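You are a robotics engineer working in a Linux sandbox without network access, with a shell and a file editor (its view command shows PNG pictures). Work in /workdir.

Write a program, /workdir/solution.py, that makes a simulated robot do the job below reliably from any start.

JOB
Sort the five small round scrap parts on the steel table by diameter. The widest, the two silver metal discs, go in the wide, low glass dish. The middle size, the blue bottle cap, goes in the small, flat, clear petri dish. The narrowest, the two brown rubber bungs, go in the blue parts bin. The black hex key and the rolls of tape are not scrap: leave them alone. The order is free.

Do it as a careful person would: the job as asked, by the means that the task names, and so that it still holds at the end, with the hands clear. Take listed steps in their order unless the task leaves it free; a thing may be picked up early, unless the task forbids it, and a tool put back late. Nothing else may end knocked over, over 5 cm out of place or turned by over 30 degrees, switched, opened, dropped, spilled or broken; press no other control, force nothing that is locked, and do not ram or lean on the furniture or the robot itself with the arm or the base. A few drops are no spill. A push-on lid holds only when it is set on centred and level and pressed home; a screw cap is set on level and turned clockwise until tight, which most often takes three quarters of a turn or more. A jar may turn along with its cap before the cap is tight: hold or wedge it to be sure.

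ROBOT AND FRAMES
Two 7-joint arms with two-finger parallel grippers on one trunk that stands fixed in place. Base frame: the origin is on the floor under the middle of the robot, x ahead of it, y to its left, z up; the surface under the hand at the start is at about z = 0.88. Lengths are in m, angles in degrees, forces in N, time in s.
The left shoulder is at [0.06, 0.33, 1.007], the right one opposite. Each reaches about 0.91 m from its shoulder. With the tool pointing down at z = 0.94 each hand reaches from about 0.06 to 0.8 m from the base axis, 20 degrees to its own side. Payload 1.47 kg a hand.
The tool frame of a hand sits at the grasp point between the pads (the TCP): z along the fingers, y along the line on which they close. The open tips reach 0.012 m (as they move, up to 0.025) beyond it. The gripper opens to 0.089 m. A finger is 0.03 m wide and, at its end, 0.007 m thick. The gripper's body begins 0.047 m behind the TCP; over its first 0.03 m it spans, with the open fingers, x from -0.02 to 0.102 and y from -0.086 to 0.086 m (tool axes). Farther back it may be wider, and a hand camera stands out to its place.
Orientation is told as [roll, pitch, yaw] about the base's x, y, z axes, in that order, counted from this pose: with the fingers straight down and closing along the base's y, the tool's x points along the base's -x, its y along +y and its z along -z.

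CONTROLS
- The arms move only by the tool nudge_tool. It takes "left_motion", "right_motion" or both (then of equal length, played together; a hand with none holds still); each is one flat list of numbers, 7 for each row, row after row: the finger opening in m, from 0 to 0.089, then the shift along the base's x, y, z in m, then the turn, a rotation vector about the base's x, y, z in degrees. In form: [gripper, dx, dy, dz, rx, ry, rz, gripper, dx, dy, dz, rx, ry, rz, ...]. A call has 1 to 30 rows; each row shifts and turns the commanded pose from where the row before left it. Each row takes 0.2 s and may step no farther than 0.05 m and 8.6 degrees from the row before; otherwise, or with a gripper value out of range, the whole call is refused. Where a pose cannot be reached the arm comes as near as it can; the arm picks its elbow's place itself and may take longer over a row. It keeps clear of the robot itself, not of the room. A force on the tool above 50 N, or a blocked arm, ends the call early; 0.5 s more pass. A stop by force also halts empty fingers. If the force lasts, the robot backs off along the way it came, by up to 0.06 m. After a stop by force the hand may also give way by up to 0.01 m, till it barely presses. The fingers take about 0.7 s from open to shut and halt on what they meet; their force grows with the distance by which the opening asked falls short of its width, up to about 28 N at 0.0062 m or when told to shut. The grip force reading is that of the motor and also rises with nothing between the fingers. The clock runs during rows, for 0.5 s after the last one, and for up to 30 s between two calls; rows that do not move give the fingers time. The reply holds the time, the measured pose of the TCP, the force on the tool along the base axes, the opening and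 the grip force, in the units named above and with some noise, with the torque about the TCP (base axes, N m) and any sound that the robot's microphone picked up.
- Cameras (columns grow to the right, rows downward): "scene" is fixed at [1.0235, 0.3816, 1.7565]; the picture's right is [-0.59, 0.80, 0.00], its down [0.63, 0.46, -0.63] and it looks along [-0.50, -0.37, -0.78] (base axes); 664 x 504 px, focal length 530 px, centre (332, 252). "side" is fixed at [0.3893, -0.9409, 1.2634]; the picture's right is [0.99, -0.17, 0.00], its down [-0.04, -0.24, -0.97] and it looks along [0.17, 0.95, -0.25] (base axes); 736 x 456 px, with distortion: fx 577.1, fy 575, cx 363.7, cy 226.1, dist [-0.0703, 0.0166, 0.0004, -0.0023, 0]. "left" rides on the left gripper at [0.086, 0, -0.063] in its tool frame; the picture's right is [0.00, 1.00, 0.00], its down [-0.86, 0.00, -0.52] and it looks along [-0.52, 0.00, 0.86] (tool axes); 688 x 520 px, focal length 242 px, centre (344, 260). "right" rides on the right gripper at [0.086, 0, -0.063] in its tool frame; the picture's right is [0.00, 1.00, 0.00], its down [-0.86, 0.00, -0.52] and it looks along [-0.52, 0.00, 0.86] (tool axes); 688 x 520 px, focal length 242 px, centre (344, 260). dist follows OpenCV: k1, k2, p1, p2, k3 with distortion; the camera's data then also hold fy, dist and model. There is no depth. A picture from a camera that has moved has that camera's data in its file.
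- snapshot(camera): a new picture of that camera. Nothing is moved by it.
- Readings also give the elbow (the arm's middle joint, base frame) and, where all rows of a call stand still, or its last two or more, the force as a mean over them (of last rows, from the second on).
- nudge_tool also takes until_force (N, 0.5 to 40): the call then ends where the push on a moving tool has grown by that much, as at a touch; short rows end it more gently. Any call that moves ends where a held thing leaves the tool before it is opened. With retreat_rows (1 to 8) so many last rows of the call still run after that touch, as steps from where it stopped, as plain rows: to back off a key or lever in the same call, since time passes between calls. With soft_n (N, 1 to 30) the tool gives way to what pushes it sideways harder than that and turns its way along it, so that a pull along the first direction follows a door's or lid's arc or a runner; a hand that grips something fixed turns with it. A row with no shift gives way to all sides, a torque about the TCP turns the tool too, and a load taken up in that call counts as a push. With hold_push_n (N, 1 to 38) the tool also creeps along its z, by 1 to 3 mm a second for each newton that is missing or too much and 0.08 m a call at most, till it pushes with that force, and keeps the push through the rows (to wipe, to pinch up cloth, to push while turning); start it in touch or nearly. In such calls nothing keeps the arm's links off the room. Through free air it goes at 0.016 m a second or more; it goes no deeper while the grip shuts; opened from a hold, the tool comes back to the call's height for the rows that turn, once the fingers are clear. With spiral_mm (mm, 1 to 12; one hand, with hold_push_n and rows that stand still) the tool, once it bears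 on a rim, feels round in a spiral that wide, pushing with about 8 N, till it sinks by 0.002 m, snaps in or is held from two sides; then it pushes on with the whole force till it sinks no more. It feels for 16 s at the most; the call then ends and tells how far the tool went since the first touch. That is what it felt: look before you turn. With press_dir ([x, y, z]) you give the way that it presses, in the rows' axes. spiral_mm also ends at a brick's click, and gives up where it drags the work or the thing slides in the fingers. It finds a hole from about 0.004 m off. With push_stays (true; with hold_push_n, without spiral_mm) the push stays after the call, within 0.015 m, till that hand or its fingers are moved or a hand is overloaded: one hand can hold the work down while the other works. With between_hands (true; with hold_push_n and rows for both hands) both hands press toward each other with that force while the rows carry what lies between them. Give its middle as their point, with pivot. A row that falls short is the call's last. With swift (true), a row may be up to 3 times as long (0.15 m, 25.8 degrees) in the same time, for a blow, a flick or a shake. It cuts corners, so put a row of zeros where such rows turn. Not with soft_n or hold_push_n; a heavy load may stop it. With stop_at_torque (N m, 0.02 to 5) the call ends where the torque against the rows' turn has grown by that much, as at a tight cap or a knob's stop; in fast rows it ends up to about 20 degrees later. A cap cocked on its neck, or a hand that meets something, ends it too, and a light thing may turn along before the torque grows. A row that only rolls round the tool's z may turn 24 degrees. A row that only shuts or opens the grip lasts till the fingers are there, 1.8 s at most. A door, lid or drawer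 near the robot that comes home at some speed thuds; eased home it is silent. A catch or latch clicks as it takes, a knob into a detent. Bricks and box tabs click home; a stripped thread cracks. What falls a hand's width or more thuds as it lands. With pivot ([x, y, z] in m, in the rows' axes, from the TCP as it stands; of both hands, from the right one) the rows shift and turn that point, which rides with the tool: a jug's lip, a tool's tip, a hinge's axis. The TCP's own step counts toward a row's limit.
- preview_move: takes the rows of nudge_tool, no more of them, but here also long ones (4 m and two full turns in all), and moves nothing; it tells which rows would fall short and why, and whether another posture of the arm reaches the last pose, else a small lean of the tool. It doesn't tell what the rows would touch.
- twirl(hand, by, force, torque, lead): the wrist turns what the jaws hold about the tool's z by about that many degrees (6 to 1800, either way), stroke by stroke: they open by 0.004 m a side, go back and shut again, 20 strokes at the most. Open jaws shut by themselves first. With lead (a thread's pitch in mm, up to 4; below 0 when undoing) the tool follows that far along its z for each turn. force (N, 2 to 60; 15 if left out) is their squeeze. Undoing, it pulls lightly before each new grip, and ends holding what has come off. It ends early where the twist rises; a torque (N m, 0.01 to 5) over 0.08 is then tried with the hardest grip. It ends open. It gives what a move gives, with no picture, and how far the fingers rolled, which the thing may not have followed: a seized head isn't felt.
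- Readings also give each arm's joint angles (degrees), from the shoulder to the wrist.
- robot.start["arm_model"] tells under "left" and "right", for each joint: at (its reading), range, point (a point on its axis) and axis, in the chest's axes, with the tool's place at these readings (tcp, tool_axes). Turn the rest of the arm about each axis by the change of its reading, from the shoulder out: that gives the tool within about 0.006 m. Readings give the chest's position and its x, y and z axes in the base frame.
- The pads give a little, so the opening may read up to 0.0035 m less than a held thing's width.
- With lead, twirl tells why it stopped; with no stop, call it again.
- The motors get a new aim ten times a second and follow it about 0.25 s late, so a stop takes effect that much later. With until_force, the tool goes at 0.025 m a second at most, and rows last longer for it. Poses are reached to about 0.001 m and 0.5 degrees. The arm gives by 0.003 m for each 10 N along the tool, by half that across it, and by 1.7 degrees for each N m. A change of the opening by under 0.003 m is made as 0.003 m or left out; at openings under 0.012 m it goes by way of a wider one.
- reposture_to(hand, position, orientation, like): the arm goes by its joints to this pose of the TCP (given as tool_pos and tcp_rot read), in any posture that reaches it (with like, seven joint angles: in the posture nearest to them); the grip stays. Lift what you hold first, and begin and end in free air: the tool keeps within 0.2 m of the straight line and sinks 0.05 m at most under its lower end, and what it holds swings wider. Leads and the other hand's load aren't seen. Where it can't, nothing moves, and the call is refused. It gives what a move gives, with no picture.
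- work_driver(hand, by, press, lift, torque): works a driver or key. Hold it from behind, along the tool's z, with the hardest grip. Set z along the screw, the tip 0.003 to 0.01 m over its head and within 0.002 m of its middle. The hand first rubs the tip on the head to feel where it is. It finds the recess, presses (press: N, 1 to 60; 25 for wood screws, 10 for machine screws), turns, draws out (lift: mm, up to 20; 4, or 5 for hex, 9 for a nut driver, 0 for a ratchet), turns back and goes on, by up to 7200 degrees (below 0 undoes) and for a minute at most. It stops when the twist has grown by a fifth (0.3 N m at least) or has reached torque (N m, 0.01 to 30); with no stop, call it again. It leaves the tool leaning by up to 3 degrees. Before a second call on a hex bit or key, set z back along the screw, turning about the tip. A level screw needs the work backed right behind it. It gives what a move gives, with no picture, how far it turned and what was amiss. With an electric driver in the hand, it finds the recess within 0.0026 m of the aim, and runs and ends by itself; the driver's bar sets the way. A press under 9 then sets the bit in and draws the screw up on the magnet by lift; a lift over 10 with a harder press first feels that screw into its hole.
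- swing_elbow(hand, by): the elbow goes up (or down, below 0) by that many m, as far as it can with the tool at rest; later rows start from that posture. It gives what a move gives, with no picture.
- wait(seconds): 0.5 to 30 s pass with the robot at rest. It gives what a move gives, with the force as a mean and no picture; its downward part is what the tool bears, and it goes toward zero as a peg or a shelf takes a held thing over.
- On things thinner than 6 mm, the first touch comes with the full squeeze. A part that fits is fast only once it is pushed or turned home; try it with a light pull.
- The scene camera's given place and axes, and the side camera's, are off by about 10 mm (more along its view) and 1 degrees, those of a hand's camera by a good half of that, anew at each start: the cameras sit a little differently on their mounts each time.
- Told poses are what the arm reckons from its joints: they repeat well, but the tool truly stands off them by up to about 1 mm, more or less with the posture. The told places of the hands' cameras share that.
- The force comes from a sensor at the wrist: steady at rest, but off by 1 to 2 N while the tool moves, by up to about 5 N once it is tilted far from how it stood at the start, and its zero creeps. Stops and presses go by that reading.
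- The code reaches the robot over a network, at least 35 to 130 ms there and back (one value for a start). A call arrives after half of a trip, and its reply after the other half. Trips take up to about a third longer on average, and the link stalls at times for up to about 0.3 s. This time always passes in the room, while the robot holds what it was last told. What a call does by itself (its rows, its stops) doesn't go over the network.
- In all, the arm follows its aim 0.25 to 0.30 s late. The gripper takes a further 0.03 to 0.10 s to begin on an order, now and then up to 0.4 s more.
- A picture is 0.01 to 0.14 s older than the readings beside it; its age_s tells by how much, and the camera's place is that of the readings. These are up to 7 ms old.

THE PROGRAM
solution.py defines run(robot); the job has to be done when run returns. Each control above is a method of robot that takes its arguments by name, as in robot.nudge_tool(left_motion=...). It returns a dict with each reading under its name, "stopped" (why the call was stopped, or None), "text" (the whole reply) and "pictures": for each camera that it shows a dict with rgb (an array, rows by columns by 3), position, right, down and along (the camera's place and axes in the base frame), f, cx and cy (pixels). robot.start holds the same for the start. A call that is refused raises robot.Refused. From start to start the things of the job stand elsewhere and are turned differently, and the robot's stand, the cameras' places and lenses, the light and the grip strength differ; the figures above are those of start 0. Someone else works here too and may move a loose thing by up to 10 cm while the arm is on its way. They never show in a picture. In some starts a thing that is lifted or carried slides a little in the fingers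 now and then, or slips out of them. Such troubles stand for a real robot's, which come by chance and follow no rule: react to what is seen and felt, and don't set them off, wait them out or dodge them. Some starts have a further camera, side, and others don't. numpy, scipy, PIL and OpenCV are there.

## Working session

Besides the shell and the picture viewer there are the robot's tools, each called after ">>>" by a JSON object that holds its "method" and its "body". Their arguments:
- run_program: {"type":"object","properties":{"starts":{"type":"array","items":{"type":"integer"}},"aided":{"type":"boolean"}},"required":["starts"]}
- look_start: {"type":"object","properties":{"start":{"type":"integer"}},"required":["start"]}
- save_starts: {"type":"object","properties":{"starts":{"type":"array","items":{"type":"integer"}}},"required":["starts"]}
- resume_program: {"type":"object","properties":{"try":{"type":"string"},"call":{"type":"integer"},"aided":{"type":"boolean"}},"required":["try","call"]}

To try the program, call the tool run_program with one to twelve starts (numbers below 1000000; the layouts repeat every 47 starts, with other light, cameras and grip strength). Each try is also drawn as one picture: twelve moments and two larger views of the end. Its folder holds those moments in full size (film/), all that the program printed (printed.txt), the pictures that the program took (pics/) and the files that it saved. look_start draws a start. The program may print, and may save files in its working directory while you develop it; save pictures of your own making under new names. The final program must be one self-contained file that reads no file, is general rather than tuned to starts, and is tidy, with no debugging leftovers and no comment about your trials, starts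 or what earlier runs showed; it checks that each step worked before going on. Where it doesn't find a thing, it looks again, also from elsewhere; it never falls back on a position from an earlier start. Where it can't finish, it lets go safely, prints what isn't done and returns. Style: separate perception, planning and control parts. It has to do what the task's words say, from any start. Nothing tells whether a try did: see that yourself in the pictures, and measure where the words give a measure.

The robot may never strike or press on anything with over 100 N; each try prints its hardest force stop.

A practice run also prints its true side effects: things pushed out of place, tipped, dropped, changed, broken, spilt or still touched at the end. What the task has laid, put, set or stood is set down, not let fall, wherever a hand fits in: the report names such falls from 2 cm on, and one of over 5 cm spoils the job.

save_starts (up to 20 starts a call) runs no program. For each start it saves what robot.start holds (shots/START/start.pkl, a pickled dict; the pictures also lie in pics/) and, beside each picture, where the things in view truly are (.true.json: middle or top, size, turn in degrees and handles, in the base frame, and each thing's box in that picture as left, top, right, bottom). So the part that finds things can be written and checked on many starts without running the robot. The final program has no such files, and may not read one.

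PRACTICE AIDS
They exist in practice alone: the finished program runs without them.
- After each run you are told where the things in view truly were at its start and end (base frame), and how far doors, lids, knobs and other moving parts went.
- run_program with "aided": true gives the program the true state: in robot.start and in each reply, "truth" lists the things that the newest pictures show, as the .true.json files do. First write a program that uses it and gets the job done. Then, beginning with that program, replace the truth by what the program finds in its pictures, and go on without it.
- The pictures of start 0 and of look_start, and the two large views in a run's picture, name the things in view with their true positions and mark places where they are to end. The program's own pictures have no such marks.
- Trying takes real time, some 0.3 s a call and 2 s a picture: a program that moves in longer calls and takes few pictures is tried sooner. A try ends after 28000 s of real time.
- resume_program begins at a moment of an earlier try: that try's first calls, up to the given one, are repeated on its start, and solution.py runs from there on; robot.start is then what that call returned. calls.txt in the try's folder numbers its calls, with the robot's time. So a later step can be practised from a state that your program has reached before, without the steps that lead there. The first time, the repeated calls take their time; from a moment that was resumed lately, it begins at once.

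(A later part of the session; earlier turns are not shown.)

```bash
cd /workdir/runs; ls 010_start23 | head -30; cat 010_start23/printed.txt | head -60; head -150 010_start23/trace.txt | cut -c1-220
```

```text
calls.pkl
calls.txt
film
film.png
log.pkl
pics
printed.txt
solution.py
trace.txt
Trouble: the bung slipped out of the fingers.
Trouble: the left arm didn't take its new posture.
Not done: a bung wasn't found.
calls 637 t 1388 cpu 200 take 5 look_closely 153 recover 2 swing 22
  seen *bung(0.619,-0.183) *bung(0.532,-0.418) *cap(0.452,-0.081) *petri(0.492,-0.245) *disc(0.650,0.231) *disc(0.677,0.030) *dish(0.491,0.113) *bin(0.865,-0.048,214,0)
survey cpu 6
  #1 nudge l n22 g0.089 t11 [0.4487, 0.2957, 1.3491] [12, -10, -12, 66, 10, 107, -31] gap 0.0888 F [-0.1, 0.4, 0.1]  
  #2 nudge r n25 g0.089 t17 [0.5067, -0.2922, 1.3504] [39, -19, -28, 82, -2, 80, -12] gap 0.0888 F [-0.9, 0.0, -0.7]  
  #3 snap scene pic 4
  #4 snap right pic 5
  #5 snap left pic 6
  #6 snap side pic 7
  seen *bung(0.619,-0.186) *bung(0.533,-0.421) *cap(0.453,-0.084) *petri(0.491,-0.248) *disc(0.651,0.227) *disc(0.678,0.026) *dish(0.491,0.110) *bin(0.867,-0.049,214,0)
sort cap(0.453,-0.084) cpu 10
search  cpu 10
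best_transfer cap(0.453,-0.084) petri(0.491,-0.248) cpu 10
  -> ('left', np.float64(2.3), 0, 18)
take left cap(0.453,-0.084) 0.314 cpu 11
  #7 nudge l n15 g0.089 t27 [0.4526, -0.0777, 0.9902] [31, 8, 14, 107, 7, 52, -35] gap 0.0888 F [0.1, 0.1, 0.0]  
  #8 nudge l n1 g0.073 t29 [0.4515, -0.0778, 0.989] [31, 8, 14, 108, 7, 52, -35] gap 0.0729 F [-0.3, 0.1, 0.2]  
  #9 snap left pic 8
  seen *bung(0.619,-0.186) bung(0.533,-0.421) *cap(0.453,-0.084) *petri(0.491,-0.248) disc(0.651,0.227) *disc(0.678,0.026) dish(0.491,0.110) bin(0.867,-0.049,214,0)
enter goal c0.3 d0 [ 0.452 -0.081  0.918] [-29.  15.   0.] cpu 12
  #10 nudge l n7 g0.073 F t33 [0.4525, -0.0814, 0.9181] [31, 13, 14, 113, 7, 41, -36] gap 0.0729 F [-0.2, 0.4, 0.1]  
  #11 nudge l n1 g0.000 t34 [0.4526, -0.0814, 0.9181] [31, 13, 14, 113, 7, 41, -36] gap 0.0467 F [0.0, 0.0, 0.2]  
  #12 nudge l n2 g0.000 t36 [0.4511, -0.0807, 0.9338] [31, 12, 14, 112, 7, 43, -35] gap 0.0467 F [-0.3, 0.0, -0.2]  
  #13 nudge l n4 g0.000 t37 [0.4524, -0.079, 0.9872] [30, 9, 14, 107, 7, 52, -34] gap 0.0467 F [-0.3, 0.1, 0.1]  
search  cpu 12
  #14 nudge l n5 g0.000 t40 [0.4885, -0.2375, 0.9928] [44, 41, 13, 58, -2, 68, -30] gap 0.0467 F [-0.1, 0.1, 0.1]  
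  #15 snap left pic 9
  seen *bung(0.619,-0.186) bung(0.533,-0.421) *petri(0.492,-0.249) disc(0.651,0.227) disc(0.678,0.026) dish(0.491,0.110) bin(0.867,-0.049,214,0)
set_down left goal c1.2 d0 [ 0.491 -0.245  0.922] [-29.  15.   0.] 0.884 cpu 12
enter goal c1.2 d0 [ 0.491 -0.245  0.922] [-29.  15.   0.] cpu 12
  #16 nudge l n6 g0.000 F t43 [0.4916, -0.2455, 0.9278] [43, 44, 13, 64, -2, 59, -30] gap 0.0467 F [-0.4, 0.4, -0.3]  
  #17 nudge l n7 g0.000 F t45 [0.4917, -0.2463, 0.9232] [44, 45, 13, 63, -2, 60, -30] gap 0.0467 F [-0.2, 0.2, 1.2] stopped in row 7 (left hand): the force on the tool changed by as much as was asked; the commanded pose 
  #18 nudge l n1 g0.055 t46 [0.4914, -0.2455, 0.9233] [43, 45, 13, 64, -2, 60, -30] gap 0.0548 F [-0.3, 0.7, 0.4]  
  #19 nudge l n1 g0.055 t48 [0.4917, -0.2455, 0.9373] [43, 44, 13, 63, -2, 60, -30] gap 0.0548 F [0.2, 0.2, 0.9]  
  #20 nudge l n4 g0.055 t49 [0.4895, -0.2387, 0.9917] [44, 43, 13, 56, -2, 69, -30] gap 0.0548 F [-0.3, 0.3, -0.1]  
  #21 snap left pic 10
  seen *bung(0.619,-0.186) bung(0.533,-0.421) *petri(0.492,-0.250) disc(0.651,0.227) disc(0.678,0.026) dish(0.491,0.110) bin(0.867,-0.049,214,0) *cap(0.492,-0.249)
sort disc(0.651,0.227) cpu 12
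search  cpu 12
best_transfer disc(0.651,0.227) dish(0.491,0.110) cpu 12
  -> ('left', np.float64(1.1), 0, 0)
take left disc(0.651,0.227) 0.0 cpu 13
  #22 nudge l n2 g0.055 t52 [0.4855, -0.2321, 1.0325] [44, 42, 13, 51, -2, 75, -29] gap 0.0548 F [-0.5, 0.1, 0.2]  
  #23 nudge l n13 g0.055 t55 [0.6331, 0.175, 1.0319] [15, 22, -1, 77, 1, 79, -30] gap 0.0548 F [-0.5, 0.0, 0.1]  
swing  cpu 14
  #24 repos l n0 g0.000 t57 [0.6317, 0.1747, 1.0313] [37, 25, -29, 77, 13, 80, -37] gap 0.0548 F [0.1, 0.0, 0.5]  
  #25 repos l n0 g0.000 t58 [0.632, 0.1746, 1.0315] [52, 31, -52, 77, 25, 83, -43] gap 0.0548 F [-0.3, 0.4, 0.3]  
  #26 repos l n0 g0.000 t59 [0.6322, 0.1743, 1.0324] [61, 43, -75, 75, 43, 90, -52] gap 0.0548 F [-0.2, -0.1, 0.1]  
  #27 nudge l n2 g0.055 t61 [0.65, 0.2271, 1.0309] [52, 44, -73, 70, 42, 93, -51] gap 0.0548 F [-0.4, 0.0, 0.3]  
  #28 nudge l n2 g0.055 t62 [0.6511, 0.2266, 0.9838] [55, 47, -73, 77, 44, 87, -52] gap 0.0548 F [-0.2, 0.1, 0.2]  
  #29 nudge l n1 g0.050 t63 [0.6512, 0.2268, 0.9837] [55, 47, -73, 77, 44, 87, -52] gap 0.0497 F [0.0, 0.1, 0.2]  
  #30 snap left pic 11
  seen bung(0.619,-0.186) bung(0.533,-0.421) petri(0.492,-0.250) *disc(0.650,0.227) disc(0.678,0.026) *dish(0.491,0.110) bin(0.867,-0.049,214,0) cap(0.492,-0.249)
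enter goal c0.8 d0 [0.65  0.227 0.913] [-29.   0.   0.] cpu 14
  #31 nudge l n7 g0.050 F t66 [0.6501, 0.2267, 0.9127] [58, 50, -71, 86, 48, 78, -56] gap 0.0497 F [-0.3, 0.3, 0.3]  
  #32 nudge l n1 g0.000 t68 [0.65, 0.2267, 0.913] [57, 50, -71, 86, 48, 78, -56] gap 0.0235 F [-0.4, 0.4, 0.4]  
  #33 nudge l n2 g0.000 t69 [0.6508, 0.2265, 0.929] [56, 50, -71, 84, 46, 80, -55] gap 0.0235 F [-0.2, 0.2, -0.9]  
  #34 nudge l n4 g0.000 t70 [0.65, 0.2271, 0.9832] [56, 47, -73, 78, 44, 86, -53] gap 0.0235 F [-0.2, 0.0, -0.9]  
search  cpu 14
  #35 nudge l n2 g0.000 t72 [0.6495, 0.2269, 1.0285] [52, 44, -73, 71, 42, 92, -50] gap 0.0235 F [-0.1, -0.4, -0.7]  
  #36 nudge l n9 g0.000 t75 [0.4932, 0.1475, 1.0288] [109, 26, -98, 107, 23, 79, -87] gap 0.0235 F [-0.5, 0.0, -1.1]  
  #37 snap left pic 12
  seen bung(0.619,-0.186) bung(0.533,-0.421) petri(0.492,-0.250) *disc(0.678,0.027) *dish(0.491,0.110) bin(0.867,-0.049,214,0) cap(0.492,-0.249)
set_down left goal c0.3 d0 [0.493 0.148 0.919] [-69.  -3.   0.] 0.884 cpu 15
enter goal c0.3 d0 [0.493 0.148 0.919] [-69.  -3.   0.] cpu 15
  #38 nudge l n9 g0.000 F t80 [0.4924, 0.1477, 0.9245] [103, 29, -87, 118, 29, 64, -90] gap 0.0235 F [-0.3, 0.2, -1.2]  
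  #39 nudge l n7 g0.000 F t82 [0.493, 0.1472, 0.9195] [102, 29, -86, 119, 29, 63, -90] gap 0.0235 F [-0.1, 0.2, 0.0] stopped in row 7 (left hand): the force on the tool changed by as much as was asked; the commanded pose
  #40 nudge l n1 g0.040 t83 [0.4929, 0.148, 0.9195] [102, 29, -86, 119, 29, 63, -90] gap 0.0397 F [-0.3, 0.1, 0.4]  
  #41 nudge l n1 g0.040 t84 [0.4926, 0.1477, 0.9347] [104, 28, -89, 118, 28, 65, -89] gap 0.0397 F [0.1, -0.1, 0.2]  
  #42 nudge l n7 g0.040 t86 [0.4921, 0.1466, 1.0288] [108, 26, -98, 106, 23, 79, -87] gap 0.0397 F [0.5, 0.2, 0.3]  
  #43 snap left pic 13
  seen bung(0.619,-0.186) bung(0.533,-0.421) petri(0.492,-0.250) *disc(0.678,0.027) *dish(0.491,0.110) bin(0.867,-0.049,214,0) cap(0.492,-0.249) *disc(0.493,0.148)
sort disc(0.678,0.027) cpu 15
search  cpu 15
best_transfer disc(0.678,0.027) dish(0.491,0.110) cpu 15
  -> ('left', np.float64(0.3), 0, 4)
take left disc(0.678,0.027) 0.071 cpu 16
  #44 nudge l n6 g0.040 t90 [0.6534, 0.0413, 1.0283] [50, 51, -60, 48, 46, 95, -60] gap 0.0397 F [0.0, 0.1, 0.2]  
  #45 nudge l n2 g0.040 t91 [0.6768, 0.0301, 0.9858] [45, 57, -56, 43, 48, 93, -58] gap 0.0397 F [-0.1, 0.0, 0.6]  
  #46 nudge l n1 g0.050 t92 [0.6769, 0.0303, 0.9846] [45, 57, -56, 43, 48, 93, -58] gap 0.0497 F [-0.2, 0.0, 0.1]  
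  #47 snap left pic 14
  seen bung(0.619,-0.186) bung(0.533,-0.421) petri(0.492,-0.250) *disc(0.678,0.027) dish(0.491,0.110) bin(0.867,-0.049,214,0) cap(0.492,-0.249) disc(0.493,0.148)
enter goal c0.1 d0 [0.677 0.028 0.914] [-43.   4.   0.] cpu 17
  #48 nudge l n7 g0.050 F t96 [0.6765, 0.0274, 0.9145] [52, 59, -58, 57, 50, 83, -63] gap 0.0497 F [0.0, 0.0, 0.1]  
  #49 nudge l n1 g0.000 t97 [0.6766, 0.0277, 0.9147] [52, 59, -58, 57, 50, 83, -63] gap 0.0235 F [0.0, 0.4, 0.4]  
  #50 nudge l n1 g0.000 t98 [0.6775, 0.0277, 0.9287] [51, 58, -58, 54, 49, 85, -62] gap 0.0235 F [-0.4, 0.3, -0.9]  
  #51 nudge l n4 g0.000 t99 [0.6761, 0.0302, 0.9847] [45, 57, -56, 43, 48, 93, -58] gap 0.0235 F [-0.4, -0.1, -0.9]  
search  cpu 17
  #52 nudge l n2 g0.000 t101 [0.6537, 0.041, 1.0284] [50, 51, -61, 48, 48, 96, -60] gap 0.0235 F [-0.1, 0.1, -1.1]  
  #53 nudge l n5 g0.000 t103 [0.4967, 0.0787, 1.0291] [106, 26, -91, 103, 30, 77, -69] gap 0.0235 F [-0.5, 0.3, -0.9]  
  #54 nudge l n1 g0.000 t104 [0.4974, 0.076, 1.029] [104, 26, -89, 102, 30, 78, -69] gap 0.0235 F [-0.4, 0.1, -0.7]  
  #55 snap left pic 15
  seen bung(0.619,-0.186) bung(0.533,-0.421) petri(0.492,-0.250) *dish(0.491,0.111) bin(0.867,-0.049,214,0) cap(0.492,-0.249) disc(0.493,0.148)
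set_down left goal c0.1 d0 [0.497 0.077 0.919] [-47.   4.   0.] 0.884 cpu 17
enter goal c0.1 d0 [0.497 0.077 0.919] [-47.   4.   0.] cpu 17
  #56 nudge l n9 g0.000 F t109 [0.4974, 0.077, 0.9239] [99, 30, -80, 114, 37, 64, -74] gap 0.0235 F [-0.1, -0.1, -0.7]  
  #57 nudge l n7 g0.000 F t111 [0.498, 0.0771, 0.9185] [99, 30, -79, 114, 37, 63, -74] gap 0.0235 F [-0.4, 0.6, 0.6] stopped in row 7 (left hand): the force on the tool changed by as much as was asked; the commanded pose
  #58 nudge l n1 g0.040 t112 [0.4968, 0.0763, 0.9184] [99, 30, -79, 114, 37, 63, -74] gap 0.0397 F [-0.2, 0.3, 0.2]  
  #59 nudge l n2 g0.040 t113 [0.4981, 0.0775, 0.9346] [100, 29, -81, 113, 35, 65, -73] gap 0.0397 F [-0.2, 0.6, 0.6]  
  #60 nudge l n7 g0.040 t115 [0.4972, 0.0775, 1.0274] [104, 25, -89, 102, 29, 77, -68] gap 0.0397 F [-0.4, 0.0, -0.1]  
  #61 snap left pic 16
  seen bung(0.619,-0.186) bung(0.533,-0.421) petri(0.492,-0.250) *dish(0.491,0.111) bin(0.867,-0.049,214,0) cap(0.492,-0.249) *disc(0.493,0.148) *disc(0.498,0.075)
sort bung(0.619,-0.186) cpu 18
search  cpu 18
best_transfer bung(0.619,-0.186) bin(0.867,-0.049,214,0) cpu 18
  -> ('left', np.float64(10.1), 19, 17)
draw_bin_closer bin(0.867,-0.049,214,0) cpu 20
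take left bung(0.619,-0.186) 0.305 cpu 21
  #62 nudge l n9 g0.040 t122 [0.6134, -0.1828, 0.989] [63, 62, -61, 39, 52, 78, -6] gap 0.0397 F [0.4, -0.1, 0.6]  
  #63 nudge l n1 g0.059 t123 [0.6139, -0.1824, 0.9887] [63, 62, -61, 39, 52, 78, -6] gap 0.0583 F [-0.4, 0.3, -0.2]  
  #64 snap left pic 17
  seen *bung(0.619,-0.186) *bung(0.533,-0.421) *petri(0.492,-0.250) dish(0.491,0.111) bin(0.867,-0.049,214,0) *cap(0.492,-0.249) disc(0.493,0.148) disc(0.498,0.075)
enter goal c0.5 d0 [ 0.617 -0.184  0.919] [ 8. 17.  0.] cpu 22
  #65 nudge l n7 g0.059 F t127 [0.616, -0.1853, 0.9184] [68, 65, -62, 51, 57, 70, -11] gap 0.0583 F [-0.1, 0.1, 0.1]  
  #66 nudge l n1 g0.000 t129 [0.6169, -0.1846, 0.9188] [68, 65, -62, 50, 57, 70, -11] gap 0.0321 F [-0.4, 0.3, 0.5]  
  #67 nudge l n2 g0.000 t130 [0.6159, -0.1837, 0.934] [68, 64, -62, 49, 56, 71, -10] gap 0.0321 F [-0.1, 0.4, -0.3]  
  #68 nudge l n4 g0.000 t131 [0.6139, -0.1822, 0.9884] [63, 62, -62, 39, 53, 78, -6] gap 0.0321 F [-0.5, 0.5, -0.2]  
search  cpu 22
  #69 nudge l n4 g0.000 t134 [0.5769, -0.1478, 1.0838] [71, 51, -68, 48, 51, 85, -9] gap 0.0308 F [-0.1, 0.4, -0.1]  
  #70 nudge l n9 g0.000 t137 [0.8112, 0.0265, 1.0824] [45, 55, -60, 51, 70, 56, -16] gap 0.0297 F [0.0, 0.7, -0.5]  
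  #71 snap left pic 18
  seen *bung(0.533,-0.421) petri(0.492,-0.250) dish(0.491,0.111) *bin(0.867,-0.049,215,0) cap(0.492,-0.249) disc(0.493,0.148) disc(0.498,0.075)
set_down left goal c10.8 d27 [0.844 0.004 0.953] [ 17.  40. -19.] 0.884 cpu 23
enter goal c10.8 d27 [0.844 0.004 0.953] [ 17.  40. -19.] cpu 23
  #72 nudge l n12 g0.000 F t144 [0.8448, 0.0049, 0.9518] [41, 69, -54, 45, 75, 46, -18] gap 0.0297 F [0.0, 1.1, -0.2]  
  #73 nudge l n1 g0.045 t145 [0.8449, 0.0048, 0.952] [41, 69, -54, 44, 75, 46, -18] gap 0.0451 F [-0.3, 0.5, 0.1]  
  #74 nudge l n2 g0.045 t146 [0.844, 0.0035, 0.969] [41, 68, -54, 44, 74, 47, -17] gap 0.0451 F [-0.3, 0.6, 0.2]  
  #75 nudge l n9 g0.045 t148 [0.8106, 0.0278, 1.0822] [46, 55, -60, 52, 70, 56, -17] gap 0.0451 F [-0.3, 0.9, -0.2]  
  #76 snap left pic 19
  seen *bung(0.533,-0.421) petri(0.492,-0.250) dish(0.491,0.111) *bin(0.867,-0.050,215,0) cap(0.492,-0.249) disc(0.493,0.148) disc(0.498,0.075) *bung(0.863,-0.009)
sort bung(0.533,-0.421) cpu 23
search  cpu 23
best_transfer bung(0.533,-0.421) bin(0.867,-0.050,215,0) cpu 23
  -> ('left', np.float64(15.4), 29, 55)
draw_bin_closer bin(0.867,-0.050,215,0) cpu 25
take left bung(0.533,-0.421) 0.962 cpu 27
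swing  cpu 28
  #77 repos l n0 g0.000 t155 [0.8109, 0.0276, 1.0824] [37, 47, -33, 53, 45, 46, -11] gap 0.0451 F [0.1, 0.6, -0.3]  
  #78 nudge l n15 g0.045 t159 [0.4972, -0.3703, 0.9883] [74, 48, -21, 72, 38, 8, -22] gap 0.0451 F [-0.2, 0.8, -0.2]  
  #79 nudge l n1 g0.059 t160 [0.4971, -0.3701, 0.9878] [74, 48, -21, 72, 38, 8, -23] gap 0.0591 F [-0.3, 0.4, -0.4]  
  #80 snap left pic 20
  seen *bung(0.533,-0.422) petri(0.492,-0.250) dish(0.491,0.111) bin(0.867,-0.050,215,0) cap(0.492,-0.249) disc(0.493,0.148) disc(0.498,0.075) bung(0.863,-0.009)
enter goal c3.2 d0 [ 0.528 -0.415  0.917] [ 2. 55.  0.] cpu 28
  #81 nudge l n9 g0.059 F t164 [0.5288, -0.4145, 0.9167] [68, 70, -22, 45, 34, 14, -14] gap 0.0591 F [-0.4, 0.6, -0.1]  
  #82 nudge l n1 g0.000 t166 [0.5287, -0.4142, 0.9175] [68, 70, -22, 45, 34, 14, -14] gap 0.0332 F [0.0, 1.1, 2.2]  
  #83 nudge l n1 g0.000 t167 [0.5273, -0.4145, 0.9296] [69, 69, -22, 45, 34, 15, -14] gap 0.0332 F [-0.4, 0.9, -1.1]  
  #84 nudge l n6 g0.000 t169 [0.4993, -0.3715, 0.989] [75, 49, -22, 71, 40, 9, -23] gap 0.0332 F [0.1, 0.9, -0.1]  
search  cpu 28
  #85 nudge l n2 g0.000 t171 [0.4984, -0.3716, 1.039] [77, 46, -27, 69, 37, 15, -19] gap 0.0332 F [-0.3, 0.8, -0.8]  
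  #86 nudge l n15 g0.000 t174 [0.7103, -0.0829, 1.0747] [57, 38, -37, 70, 38, 40, -8] gap 0.0 F [0.4, 1.6, -0.3] stopped in row 11 (left hand): the held thing left the tool; the commanded pose is now the measured one hea
Trouble: the bung slipped out of the fingers.
```

```bash
cd /workdir/dev; cat rec.py rp.py maps.py fake.py fk.sh
```

```text
import pickle as _pk, time as _tm, traceback as _tb, sys as _sys
_OUT=None; _print=print
def _log(*a): _print(*a,file=_OUT or _sys.stdout,flush=True)
def print(*a):
    _print(*a)
    if _OUT: _log(*a)
class _Rec:
    def __init__(s,robot):
        s._r=robot; s.start=robot.start; s.Refused=robot.Refused; s.log=[]; s.last=dict(robot.start); s.n=0
        s._truth(robot.start,True)
        for c,p in robot.start['pictures'].items(): s._pic(c,p,robot.start)
    def _truth(s,r,new):
        if 'TRUTH' in globals() and 'truth' in r:
            if new: TRUTH[:]=r['truth']
    def _pic(s,c,p,r):
        q={k:v for k,v in p.items() if k!='rgb'}; q['png']=cv2.imencode('.png',p['rgb'])[1]
        s.log.append(('pic',c,q,{k:v for k,v in s.last.items() if k not in('pictures','text','truth','arm_model')},r.get('truth')))
    def __getattr__(s,name):
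        f=getattr(s._r,name)
        def g(**k):
            r=f(**k); s.n+=1; _CALLS.append((name,k,{a:b for a,b in r.items() if a!='pictures'},len(s.log)))
            if name=='snapshot':
                s._pic(k['camera'],r['pictures'][k['camera']],r); s._truth(r,True); _log('  #%d snap'%s.n,k['camera'],'pic',len(s.log)-1)
            else:
                s.last.update(r); h='left' if 'left_motion' in k or k.get('hand')=='left' else 'right'
                m=k.get(h+'_motion',[0])
                _log('  #%d %s %s n%d g%.3f%s t%.0f'%(s.n,name[:5],h[0],len(m)//7,m[0],' F' if 'until_force' in k else '',r['time']),r[h+'_tool_pos'],np.round(r[h+'_joint angles']).astype(int).tolist(),'gap',r[h+'_finger_gap'],'F',r[h+'_wrist_force'],r['stopped'] or '', ' / '.join(l for l in r['text'].split('\n') if 'sound' in l.lower() or 'heard' in l.lower()))
            return r
        return g
_CALLS=[]
_d=lambda x: '%s(%.3f,%.3f%s)'%(x.kind,*x.xy,',%.0f,%.0f'%(np.degrees(x.yaw),np.degrees(x.tilt)) if x.tilt or x.kind=='bin' else '') if isinstance(x,Thing) else x.side if isinstance(x,Hand) else 'goal c%.1f d%.0f %s %s'%(x.cost,x.drop*1000,x.final[:3].round(3),np.degrees(x.final[3:]).round()) if isinstance(x,Goal) else str(np.round(x,3)) if isinstance(x,float) or isinstance(x,np.ndarray) and x.ndim==1 else ''
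_N=Counter()
def _trace(cls,name):
    f=getattr(cls,name)
    def g(self,*a,**k):
        _N[name]+=1
        if name!='observe': _log(name,*[_d(x) for x in a],'cpu %.0f'%_tm.process_time())
        r=f(self,*a,**k)
        if name=='best_transfer': _log('  ->',r and (r.hand.side,round(r.cost,1),round(r.drop*1000),round(np.degrees(r.pitch))))
        if name=='observe' and _OUT:
            _log('  seen',*['*'*(t in r)+_d(t) for t in self.things])
            if len(a[0])>1: _MAPS.append(self.clutter.heights.astype(np.float16))
        return r
    setattr(cls,name,g)
_MAPS=[]
for _n in('sort','take','set_down','put_aside','slide_bin','best_transfer','recover','survey','look_closely','put_bin_back','draw_bin_closer','hand_over','search'): _trace(Sorter,_n)
for _n in('enter','swing'): _trace(Hand,_n)
_trace(World,'observe')
_run=run
def run(robot):
    global _OUT
    real=getattr(robot,'fake',None) is not True
    if real: _OUT=open('trace.txt','w')
    r=_Rec(robot)
    try: _run(r)
    except Exception: print(_tb.format_exc())
    if real:
        print('calls',r.n,'t %.0f cpu %.0f'%(r.last['time'],_tm.process_time()),*['%s %d'%(k,_N[k]) for k in('take','slide_bin','hand_over','look_closely','recover','swing') if _N[k]])
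        _pk.dump((r.log,{k:v for k,v in robot.start.items() if k!='pictures'}),open('log.pkl','wb')); _pk.dump((_CALLS,_MAPS),open('calls.pkl','wb'))
# exact replay of a recorded try through the current code, up to a call
from pdev import *
class Stop(Exception): pass
class Replay:
    class Refused(Exception): pass
    def __init__(s,run,upto):
        s.L,st=readlog('/workdir/runs/%s/log.pkl'%run); s.calls,_=pickle.load(open('/workdir/runs/%s/calls.pkl'%run,'rb')); s.n=0; s.upto=upto
        s.start=dict(st); s.start['pictures']={e[0]:e[1] for e in s.L[:s.calls[0][3]]}
    def __getattr__(s,name):
        def g(**k):
            if s.n>=s.upto: raise Stop()
            nm,kk,r,i=s.calls[s.n]; s.n+=1
            if nm!=name: print('diverged at',s.n,nm,name); raise Stop()
            r=dict(r)
            if nm=='snapshot': r['pictures']={s.L[i][0]:s.L[i][1]}
            return r
        return g
def state(run,upto):
    r=Replay(run,upto); s=S.Sorter(r)
    try: s.work()
    except Stop: pass
    return s,r
from pdev import *
import re
ims=[]
for f in sys.argv[1:]:
    calls,M=pickle.load(open('/workdir/runs/%s/calls.pkl'%f,'rb')); L,st=readlog('/workdir/runs/%s/log.pkl'%f)
    for k in (1,-1):
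        h=M[min(k,len(M)-1)].astype(np.float32); im=cv2.applyColorMap(np.where(h>0,40+215*np.sqrt(np.clip(h/.4,0,1)),0).astype(np.uint8),cv2.COLORMAP_TURBO)[...,::-1].copy(); im[h==0]=235
        im=cv2.resize(im,None,fx=2,fy=2,interpolation=0); px=lambda xy:((np.asarray(xy)-S.WORKSPACE[0])/.004+1)[...,::-1].astype(np.int32)
        T=[e for e in L if e[0]=='scene'][0 if k==1 else -1][3]
        for t in things(T or []):
            for p in px((t.centre+S.outline(t).mean(1))[:,:2]): cv2.circle(im,tuple(p.tolist()),1,(0,0,0),-1)
        for y in(.33,-.33): cv2.circle(im,tuple(px((.06,y)).tolist()),8,(255,0,255),-1)
        ims.append(label(im,f+' %d'%k))
save('a.png',grid(ims,4))
# kinematic stand-in for the robot, for logic tests with the true state
from common import *; import build,sys,copy,time,io,contextlib
G={}; exec(compile(build.text('truth'),'/workdir/dev/_truth.py','exec'),G); open('/workdir/dev/_truth.py','w').write(build.text('truth'))
S=type('S',(),G); Rot=G['Rotation']
class Fake:
    fake=True
    class Refused(Exception): pass
    def __init__(s,n):
        s.start=load(n); s.T=copy.deepcopy(truth(n)); s.start['truth']=s.T; s.A={h:G['Arm'](s.start,h) for h in G['SIDES']}
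        s.q={h:np.radians(s.start[h+'_joint angles']) for h in s.A}; s.gap={h:.089 for h in s.A}; s.held={h:None for h in s.A}; s.t=0; s.cl=G['TrueClutter'](s.T); s.worst=1; s.post=1; s.rack=1; s.bottle=1
        s.b0=copy.deepcopy([t for t in s.T if t['name']=='parts bin'][0])
    def reply(s):
        r=dict(stopped=None,text='',time=s.t)
        for h,A in s.A.items():
            p,R,_=A.tool(s.q[h][None]); r[h+'_tool_pos']=p[0].round(4).tolist(); r[h+'_tcp_rot']=Rot.from_matrix(R[0]*[-1,1,-1]).as_euler('xyz',degrees=True); r[h+'_joint angles']=np.degrees(s.q[h]); r[h+'_finger_gap']=s.gap[h]; r[h+'_wrist_force']=0
        return r
    def snapshot(s,camera): return dict(pictures={camera:dict(rgb=np.zeros((2,2,3),np.uint8))},truth=s.T)
    def carry(s,h):
        if s.held[h]:
            t,c,y=s.held[h]; p,R,_=s.A[h].tool(s.q[h][None]); t['centre']=(p[0]+R[0]@c).tolist(); t['foot_top_z'][0]=t['centre'][2]-t['size'][2]/2
            if t['name']=='parts bin':
                v=R[0]@y; t['yaw']=np.degrees(np.arctan2(v[1],v[0]))
                for u,cc in s.inbin: u['centre']=(p[0]+R[0]@cc).tolist()
    def reposture_to(s,hand,position,orientation,like): s.q[hand]=np.radians(like); s.t+=1.5; s.carry(hand); return s.reply()
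    def nudge_tool(s,left_motion=None,right_motion=None,**k):
        h='left' if left_motion else 'right'; A=s.A[h]; rows=np.reshape(left_motion or right_motion,(-1,7)); p,R,_=A.tool(s.q[h][None]); p,R=p[0],R[0]
        assert len(rows)<=30 and np.linalg.norm(rows[:,1:4],axis=1).max()<=.05 and np.linalg.norm(rows[:,4:],axis=1).max()<=8.6
        for r in rows:
            p=p+r[1:4]; R=Rot.from_rotvec(r[4:],degrees=True).as_matrix()@R; s.t+=.2
            s.q[h]=A.solve(s.q[h][None],A.pose(p,R,s.q[h])[None],5)[0][0]; s.carry(h)
            sp=np.vstack([A.links(s.q[h][None])[0],G['carry_spheres'](G['hand_spheres'](s.gap[h]),p,R)]); s.worst=min(s.worst,(s.cl.distance(sp[:,:3])-sp[:,3]).min()); P=(sp[:,:2]-s.cl.o)@s.cl.R; bd=G['box_distance']; s.post=min(s.post,(bd(P,(.16,-.62),(.02,.02))-sp[:,3]).min()); s.rack=min(s.rack,(bd(P,(-.29,-.9),(.47,.3))-sp[:,3])[sp[:,2]>1.2].min(initial=1)); s.bottle=min(s.bottle,(bd(np.c_[np.linalg.norm(P-[.58,-.32],axis=1),sp[:,2]-.88],(0,0),(.05,.32))-sp[:,3]).min())
        g=rows[-1,0]
        if g==0 and not s.held[h] and s.gap[h]>0:
            s.gap[h]=0
            for t in s.T:
                kd=G['KIND'].get(t['name'])
                if kd in G['HOME'] and np.linalg.norm(p-t['centre'])<.045 or kd=='bin' and p[2]>.97 and np.linalg.norm(p-t['centre'])<.17:
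                    s.held[h]=(t,(t['centre']-p)@R,G['rotation_z'](np.radians(t['yaw']))[:,0]@R); s.gap[h]=G['GRIPS'][kd][0] if kd!='bin' else .003
                    if kd=='bin': s.inbin=[(u,(u['centre']-p)@R) for u in s.T if u.get('in') and u['name']=='rubber bung']
                    break
        elif g>0:
            if s.held[h]:
                t=s.held[h][0]; t['in']=True; s.falls.append(round((t['foot_top_z'][0]-.883)*1000)); t['foot_top_z'][0]=.88; t['centre'][2]=.88+t['size'][2]/2
            s.held[h]=None; s.gap[h]=g
        s.t+=.5
        if sys.argv[1]=='v': print('      post %.3f rack %.3f clut %.3f'%(s.post,s.rack,s.worst)); s.post=s.rack=s.worst=1
        return s.reply()
for n in map(int,sys.argv[2:]):
    f=Fake(n); f.falls=[]; t0=time.time(); buf=io.StringIO()
    if sys.argv[1]=='v': G['run'](f)
    else:
        with contextlib.redirect_stdout(buf): G['run'](f)
        L=buf.getvalue().split('\n'); open('/tmp/fake%d.txt'%n,'w').write(buf.getvalue())
        b=[t for t in f.T if t['name']=='parts bin'][0]
        print(n,'cpu %.0f t %.0f clut %.3f post %.3f rack %.3f bottle %.3f'%(time.time()-t0,f.t,f.worst,f.post,f.rack,f.bottle),'falls',f.falls,'bin %.3f'%np.linalg.norm(np.subtract(b['centre'],f.b0['centre'])),*['%s %d'%(k[:2],sum(l.startswith(k) for l in L)) for k in('swing','slide_bin','hand_over')],*list(dict.fromkeys(l for l in L if l.startswith(('Trouble','Not','Trace')))),flush=True)
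export OMP_NUM_THREADS=1 OPENBLAS_NUM_THREADS=1; cd /workdir/dev
(python fake.py q $(seq 0 2 34) > /tmp/f0 2>&1 & sleep 3; python fake.py q $(seq 1 2 33) > /tmp/f1 2>&1; wait); cat /tmp/f0 /tmp/f1 | sort -n
```

```bash
cd /workdir/runs; sed -n 150,215p 010_start23/trace.txt | cut -c1-200; grep -n "held thing" 010_start*/trace.txt 009*/trace.txt 008*/trace.txt| cut -c1-400
```

```text
Trouble: the bung slipped out of the fingers.
recover cpu 29
  #87 nudge l n1 g0.047 t175 [0.7099, -0.0833, 1.0746] [56, 38, -37, 71, 38, 40, -8] gap 0.0473 F [0.1, 0.5, -0.2]  heard: thud
  #88 snap left pic 21
  seen *petri(0.492,-0.250) dish(0.491,0.111) *bin(0.868,-0.050,215,0) cap(0.492,-0.249) disc(0.493,0.148) disc(0.498,0.075) *bung(0.863,-0.009)
survey cpu 29
  #89 nudge l n4 g0.047 t178 [0.6566, -0.0057, 1.1308] [61, 20, -41, 84, 29, 47, -13] gap 0.0473 F [0.0, 0.2, 0.3]  
swing  cpu 30
  #90 repos l n0 g0.000 t179 [0.656, -0.0053, 1.1307] [75, 27, -62, 83, 43, 53, -20] gap 0.0473 F [0.0, 0.4, -0.2]  
  #91 nudge l n13 g0.047 t183 [0.4488, 0.2946, 1.3509] [81, -22, -52, 64, -15, 108, -14] gap 0.0473 F [0.0, 0.0, 0.2]  
  #92 snap scene pic 22
  #93 snap right pic 23
  #94 snap left pic 24
  #95 snap side pic 25
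  seen *petri(0.493,-0.250) *dish(0.491,0.111) *bin(0.868,-0.050,215,0) *cap(0.492,-0.249) *disc(0.494,0.148) *disc(0.499,0.075) *bung(0.863,-0.009)
search  cpu 33
  #96 snap scene pic 26
  #97 snap right pic 27
  #98 snap left pic 28
  #99 snap side pic 29
  seen *petri(0.493,-0.250) *dish(0.491,0.110) *bin(0.867,-0.050,215,0) *cap(0.492,-0.250) *disc(0.494,0.148) *disc(0.499,0.075) *bung(0.863,-0.009)
look_closely [ 0.533 -0.422] cpu 35
  #100 nudge r n7 g0.089 t192 [0.5131, -0.4436, 1.1989] [36, -1, -55, 81, 9, 96, -66] gap 0.0888 F [-0.1, -0.3, -0.6]  
  #101 nudge r n5 g0.089 t194 [0.5144, -0.4444, 1.0472] [38, -9, -53, 111, 2, 70, -64] gap 0.0888 F [0.1, -0.7, -0.5]  
  #102 snap right pic 30
  seen *petri(0.492,-0.250) dish(0.491,0.110) bin(0.867,-0.050,215,0) *cap(0.492,-0.249) disc(0.494,0.148) disc(0.499,0.075) bung(0.863,-0.009)
look_closely [ 0.619 -0.186] cpu 36
  #103 nudge r n8 g0.089 t197 [0.6115, -0.2148, 1.0474] [45, 17, -44, 88, 22, 76, -76] gap 0.0888 F [0.0, -0.4, -0.5]  
  #104 snap right pic 31
  seen *petri(0.492,-0.249) dish(0.491,0.110) bin(0.867,-0.050,215,0) *cap(0.492,-0.249) disc(0.494,0.148) disc(0.499,0.075) bung(0.863,-0.009)
look_closely [ 0.493 -0.25 ] cpu 36
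  #105 nudge r n10 g0.089 t200 [0.5158, -0.2683, 1.0478] [40, 3, -37, 100, 8, 85, -139] gap 0.0888 F [0.3, -0.4, -0.3]  
  #106 snap right pic 32
  seen *petri(0.492,-0.251) dish(0.491,0.110) bin(0.867,-0.050,215,0) *cap(0.492,-0.250) disc(0.494,0.148) disc(0.499,0.075) bung(0.863,-0.009)
look_closely [0.491 0.11 ] cpu 37
  #107 nudge r n18 g0.089 t205 [0.508, -0.2927, 1.3507] [30, -18, -22, 82, 2, 80, -14] gap 0.0888 F [-0.8, -0.1, -1.1]  
  #108 nudge l n11 g0.047 t210 [0.4654, 0.0958, 1.1078] [65, -6, -28, 100, -12, 81, 71] gap 0.0473 F [-0.2, -0.1, -0.1]  
  #109 nudge l n2 g0.047 t211 [0.4662, 0.0944, 1.0483] [64, -6, -28, 111, -13, 71, 73] gap 0.0473 F [0.0, -0.1, 0.1]  
  #110 snap left pic 33
  seen *petri(0.491,-0.251) *dish(0.491,0.110) bin(0.867,-0.050,215,0) *cap(0.492,-0.249) *disc(0.493,0.148) *disc(0.498,0.076) bung(0.863,-0.009)
look_closely [ 0.867 -0.05 ] cpu 38
swing  cpu 39
  #111 repos l n0 g0.000 t214 [0.4657, 0.0948, 1.0489] [40, -6, -5, 111, -10, 71, 71] gap 0.0473 F [-0.1, 0.0, 0.2]  
  #112 repos l n0 g0.000 t215 [0.466, 0.0946, 1.0491] [15, -6, 19, 111, -8, 70, 69] gap 0.0473 F [0.4, -0.1, 0.1]  
  #113 repos l n0 g0.000 t216 [0.4659, 0.0946, 1.0488] [-15, -8, 46, 111, -3, 70, 66] gap 0.0473 F [0.1, 0.0, -0.2]  
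  #114 repos l n0 g0.000 t218 [0.466, 0.0944, 1.0485] [-41, -17, 67, 111, 8, 70, 57] gap 0.0473 F [-0.6, -0.4, -0.2]  
  #115 repos l n0 g0.000 t219 [0.466, 0.0947, 1.0489] [-55, -33, 72, 110, 25, 75, 44] gap 0.0473 F [-0.2, 0.3, -0.2]  
  #116 nudge l n11 g0.047 t223 [0.5081, 0.2906, 1.3498] [-35, -19, 23, 82, 23, 83, -24] gap 0.0473 F [0.0, 0.2, -0.2]  
  #117 nudge r n12 g0.089 t227 [0.7542, -0.0891, 1.0883] [30, 32, -17, 66, 12, 54, -6] gap 0.0888 F [-0.4, -0.3, -0.9]  
  #118 snap right pic 34
  seen petri(0.491,-0.251) dish(0.491,0.110) *bin(0.868,-0.050,215,0) cap(0.492,-0.249) disc(0.493,0.148) disc(0.498,0.076) *bung(0.863,-0.009)
look_closely [ 0.44  -0.096] cpu 40
  #119 nudge r n10 g0.089 t231 [0.4164, -0.1117, 1.0461] [47, -21, -14, 127, -6, 63, 4] gap 0.0888 F [-0.1, -0.4, -0.7]  
  #120 snap right pic 35
  seen *petri(0.492,-0.250) *dish(0.492,0.110) bin(0.868,-0.050,215,0) *cap(0.492,-0.249) *disc(0.493,0.147) *disc(0.498,0.076) bung(0.863,-0.009)
look_closely [0.66  0.124] cpu 41
  #121 nudge r n5 g0.089 t234 [0.4163, -0.1115, 1.198] [47, -16, -12, 98, -4, 88, 3] gap 0.0888 F [-0.1, -0.3, -0.7]  
  #122 nudge r n8 g0.089 t236 [0.5079, -0.2908, 1.35] [41, -19, -28, 82, -3, 80, -11] gap 0.0888 F [-1.1, -0.1, -1.2]  
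  #123 nudge l n11 g0.047 t239 [0.6323, 0.1332, 1.0473] [-17, 22, 46, 84, -18, 70, 10] gap 0.0473 F [0.0, 0.1, 0.5]  
  #124 snap left pic 36
  seen petri(0.492,-0.250) *dish(0.491,0.110) bin(0.868,-0.050,215,0) cap(0.492,-0.249) *disc(0.493,0.147) disc(0.498,0.076) bung(0.863,-0.009)
look_closely [0.66  0.344] cpu 41
  #125 nudge l n12 g0.047 t243 [0.6191, 0.2704, 1.0264] [-11, 12, 31, 99, -38, 70, 94] gap 0.0473 F [0.4, -0.4, -0.3]  
  #126 snap left pic 37
  seen petri(0.492,-0.250) dish(0.491,0.110) bin(0.868,-0.050,215,0) cap(0.492,-0.249) *disc(0.493,0.147) disc(0.498,0.076) bung(0.863,-0.009)
look_closely [0.88  0.124] cpu 42
010_start23/trace.txt:149:  #86 nudge l n15 g0.000 t174 [0.7103, -0.0829, 1.0747] [57, 38, -37, 70, 38, 40, -8] gap 0.0 F [0.4, 1.6, -0.3] stopped in row 11 (left hand): the held thing left the tool; the commanded pose is now the measured one heard: thud
009_start16/trace.txt:83:  #49 nudge l n4 g0.000 t101 [0.6623, 0.0983, 0.9776] [56, 62, -83, 59, 62, 99, -14] gap 0.0 F [-0.2, 0.2, 0.0] stopped in row 4 (left hand): the held thing left the tool; the commanded pose is now the measured one grep: 008*/trace.txt: No such file or directory
```

View /workdir/runs/010_start23/film.png

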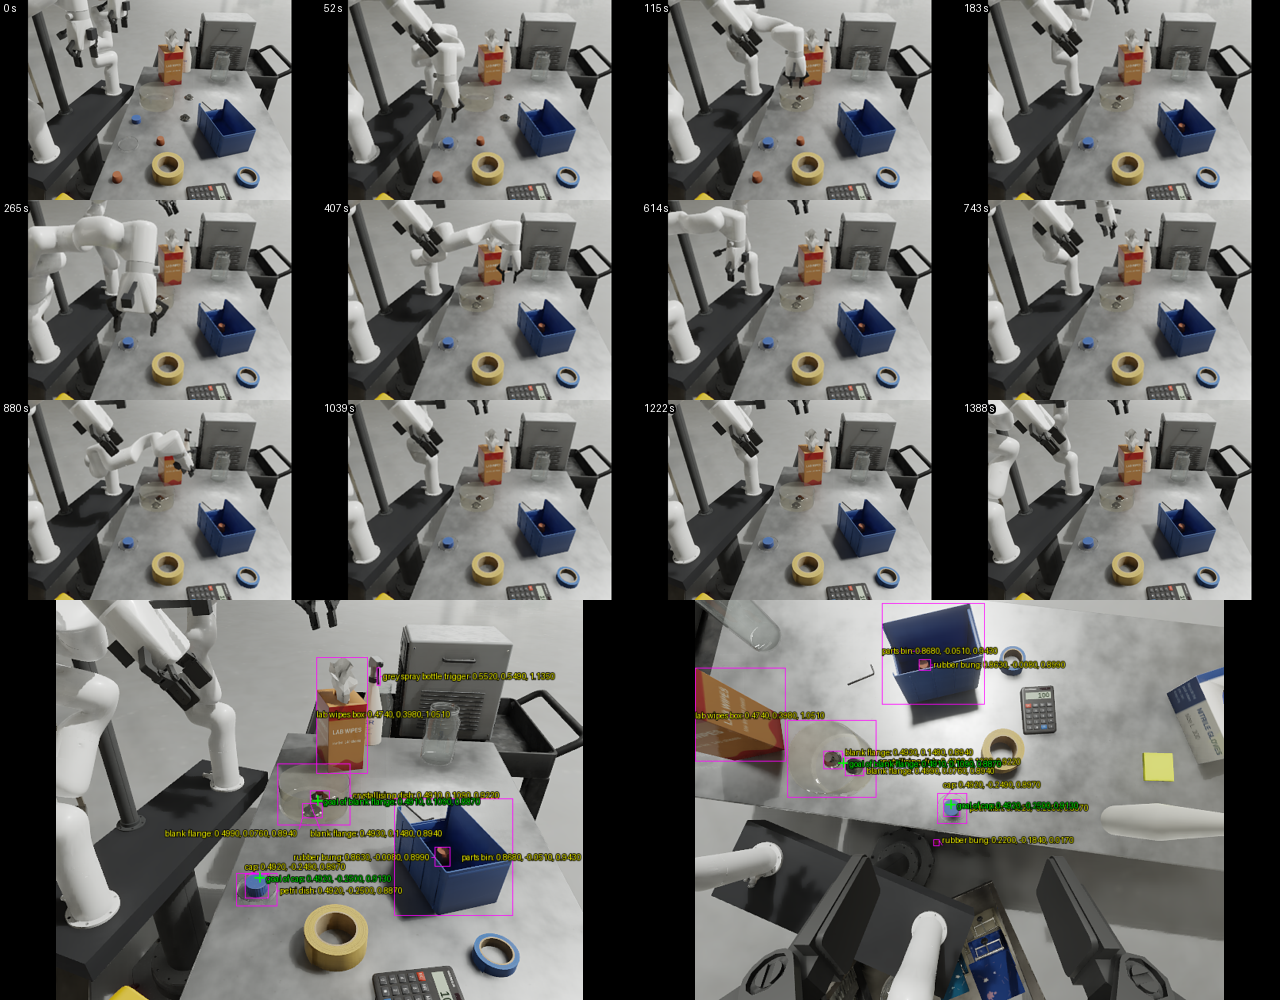

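```bash
cd /workdir/runs; cat 010_start21/printed.txt; grep -v "^  #" 010_start21/trace.txt | cut -c1-230 | tail -75
```

```text
All five parts are sorted.
calls 134 t 245 cpu 46 take 5 slide_bin 2 look_closely 1 swing 2
set_down right goal c1.6 d0 [ 0.577 -0.101  0.919] [23.  0.  0.] 0.884 cpu 13
enter goal c1.6 d0 [ 0.577 -0.101  0.919] [23.  0.  0.] cpu 13
  seen bung(0.508,-0.303) *bung(0.494,-0.024) *petri(0.577,-0.100) disc(0.615,0.262) disc(0.769,0.101) bin(0.892,-0.045,143,0) dish(0.426,0.159) *cap(0.579,-0.099)
sort disc(0.615,0.262) cpu 13
search  cpu 13
best_transfer disc(0.615,0.262) dish(0.426,0.159) cpu 13
  -> ('left', np.float64(1.8), 0, 0)
take left disc(0.615,0.262) -0.0 cpu 14
swing  cpu 15
  seen bung(0.508,-0.303) bung(0.494,-0.024) petri(0.577,-0.100) *disc(0.615,0.262) disc(0.769,0.101) bin(0.892,-0.045,143,0) *dish(0.426,0.159) cap(0.579,-0.099)
enter goal c0.8 d0 [0.615 0.262 0.913] [-25.   0.   0.] cpu 15
search  cpu 15
swing  cpu 16
  seen bung(0.508,-0.303) *bung(0.495,-0.024) petri(0.577,-0.100) *disc(0.769,0.101) bin(0.892,-0.045,143,0) *dish(0.427,0.158) cap(0.579,-0.099)
set_down left goal c0.4 d0 [0.424 0.122 0.918] [-67.   2.   0.] 0.884 cpu 16
enter goal c0.4 d0 [0.424 0.122 0.918] [-67.   2.   0.] cpu 16
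  seen bung(0.508,-0.303) *bung(0.496,-0.024) petri(0.577,-0.100) *disc(0.769,0.101) bin(0.892,-0.045,143,0) *dish(0.427,0.158) cap(0.579,-0.099) *disc(0.424,0.121)
sort disc(0.769,0.101) cpu 17
search  cpu 17
best_transfer disc(0.769,0.101) dish(0.427,0.158) cpu 17
  -> ('left', np.float64(0.7), 0, 13)
take left disc(0.769,0.101) 0.23 cpu 17
  seen bung(0.508,-0.303) *bung(0.495,-0.024) *petri(0.577,-0.101) *disc(0.768,0.101) bin(0.892,-0.045,143,0) dish(0.427,0.158) *cap(0.579,-0.099) disc(0.424,0.121)
enter goal c0.4 d0 [0.764 0.103 0.916] [-9. 13.  0.] cpu 18
search  cpu 18
  seen bung(0.508,-0.303) *bung(0.495,-0.025) *petri(0.577,-0.101) bin(0.892,-0.045,143,0) *dish(0.427,0.158) *cap(0.579,-0.099) disc(0.424,0.121)
set_down left goal c0.2 d0 [0.468 0.166 0.921] [34. 14.  0.] 0.884 cpu 19
enter goal c0.2 d0 [0.468 0.166 0.921] [34. 14.  0.] cpu 19
  seen bung(0.508,-0.303) *bung(0.495,-0.025) *petri(0.577,-0.101) bin(0.892,-0.045,143,0) *dish(0.427,0.158) *cap(0.579,-0.099) *disc(0.424,0.120) *disc(0.472,0.167)
sort bung(0.508,-0.303) cpu 19
search  cpu 19
best_transfer bung(0.508,-0.303) bin(0.892,-0.045,143,0) cpu 19
  -> None
draw_bin_closer bin(0.892,-0.045,143,0) cpu 21
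slide_bin right bin(0.892,-0.045,143,0) [-0.085 -0.042] -0.711 cpu 22
  seen bung(0.508,-0.303) *bung(0.495,-0.025) petri(0.577,-0.101) *bin(0.891,-0.049,143,0) dish(0.427,0.158) cap(0.579,-0.099) disc(0.424,0.120) disc(0.472,0.167)
enter goal c0.6 d0 [ 0.799 -0.05   1.003] [32. 37.  0.] cpu 23
  seen *bung(0.508,-0.303) *bung(0.494,-0.024) *petri(0.576,-0.100) *dish(0.428,0.159) *cap(0.578,-0.100) *disc(0.424,0.120) *disc(0.472,0.166) *bin(0.830,-0.090,103,0)
sort bung(0.508,-0.303) cpu 27
search  cpu 27
best_transfer bung(0.508,-0.303) bin(0.830,-0.090,103,0) cpu 27
  -> ('right', np.float64(3.9), 0, 0)
take right bung(0.508,-0.303) -0.0 cpu 29
  seen *bung(0.506,-0.302) *bung(0.494,-0.025) *petri(0.576,-0.100) dish(0.428,0.159) *cap(0.578,-0.100) disc(0.424,0.120) disc(0.472,0.166) bin(0.830,-0.090,103,0)
enter goal c0.0 d0 [ 0.506 -0.302  0.915] [-12.   0.   0.] cpu 29
search  cpu 29
  seen bung(0.494,-0.025) petri(0.576,-0.100) dish(0.428,0.159) cap(0.578,-0.100) disc(0.424,0.120) disc(0.472,0.166) *bin(0.889,-0.084,102,0)
  seen bung(0.494,-0.025) *petri(0.576,-0.100) dish(0.428,0.159) cap(0.578,-0.100) disc(0.424,0.120) disc(0.472,0.166) *bin(0.889,-0.084,102,0)
set_down right goal c18.2 d55 [ 0.854 -0.075  0.978] [-31.  32.  23.] 0.884 cpu 32
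enter goal c18.2 d55 [ 0.854 -0.075  0.978] [-31.  32.  23.] cpu 32
  seen bung(0.494,-0.025) *petri(0.576,-0.101) dish(0.428,0.159) cap(0.578,-0.100) disc(0.424,0.120) disc(0.472,0.166) *bin(0.889,-0.084,102,0) bung(0.866,-0.069)
look_closely [ 0.866 -0.069] right cpu 32
  seen bung(0.494,-0.025) *petri(0.576,-0.100) dish(0.428,0.159) *cap(0.578,-0.100) disc(0.424,0.120) disc(0.472,0.166) *bin(0.891,-0.084,102,0) *bung(0.914,-0.083,337,99)
sort bung(0.494,-0.025) cpu 33
search  cpu 33
best_transfer bung(0.494,-0.025) bin(0.891,-0.084,102,0) cpu 33
  -> ('right', np.float64(18.6), 58, 0)
take right bung(0.494,-0.025) -0.0 cpu 35
  seen *bung(0.494,-0.025) *petri(0.576,-0.100) *dish(0.428,0.159) *cap(0.578,-0.099) *disc(0.424,0.119) *disc(0.473,0.166) bin(0.891,-0.084,102,0) bung(0.914,-0.083,337,99)
enter goal c0.0 d0 [ 0.494 -0.025  0.915] [0. 0. 0.] cpu 36
search  cpu 36
  seen petri(0.576,-0.100) dish(0.428,0.159) cap(0.578,-0.099) disc(0.424,0.119) disc(0.473,0.166) *bin(0.891,-0.084,102,0) *bung(0.914,-0.083,337,99)
set_down right goal c17.3 d55 [ 0.829 -0.089  0.98 ] [-1. 31.  4.] 0.884 cpu 38
enter goal c17.3 d55 [ 0.829 -0.089  0.98 ] [-1. 31.  4.] cpu 38
  seen *petri(0.576,-0.101) dish(0.428,0.159) *cap(0.578,-0.099) disc(0.424,0.119) disc(0.473,0.166) *bin(0.891,-0.084,102,0) *bung(0.914,-0.083,337,99) *bung(0.857,-0.078)
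put_bin_back cpu 38
search  cpu 38
slide_bin right bin(0.891,-0.084,102,0) [0.061 0.042] 0.705 cpu 39
  seen petri(0.576,-0.101) dish(0.428,0.159) cap(0.578,-0.099) disc(0.424,0.119) disc(0.473,0.166) *bin(0.890,-0.084,102,0) *bung(0.914,-0.083,337,99) *bung(0.857,-0.078)
enter goal c4.4 d0 [ 0.808 -0.027  0.997] [-10.  55.   0.] cpu 39
  seen *petri(0.577,-0.100) *dish(0.427,0.159) *cap(0.578,-0.099) *disc(0.424,0.119) *disc(0.472,0.166) *bin(0.949,-0.046,142,0) bung(0.969,-0.026,378,99) *bung(0.924,-0.066)
survey cpu 43
  seen *petri(0.576,-0.103) *dish(0.427,0.159) *cap(0.578,-0.100) *disc(0.424,0.119) *disc(0.473,0.165) *bin(0.949,-0.046,142,0) bung(0.969,-0.026,378,99) *bung(0.924,-0.066)
All five parts are sorted.
calls 134 t 245 cpu 46 take 5 slide_bin 2 look_closely 1 swing 2
```

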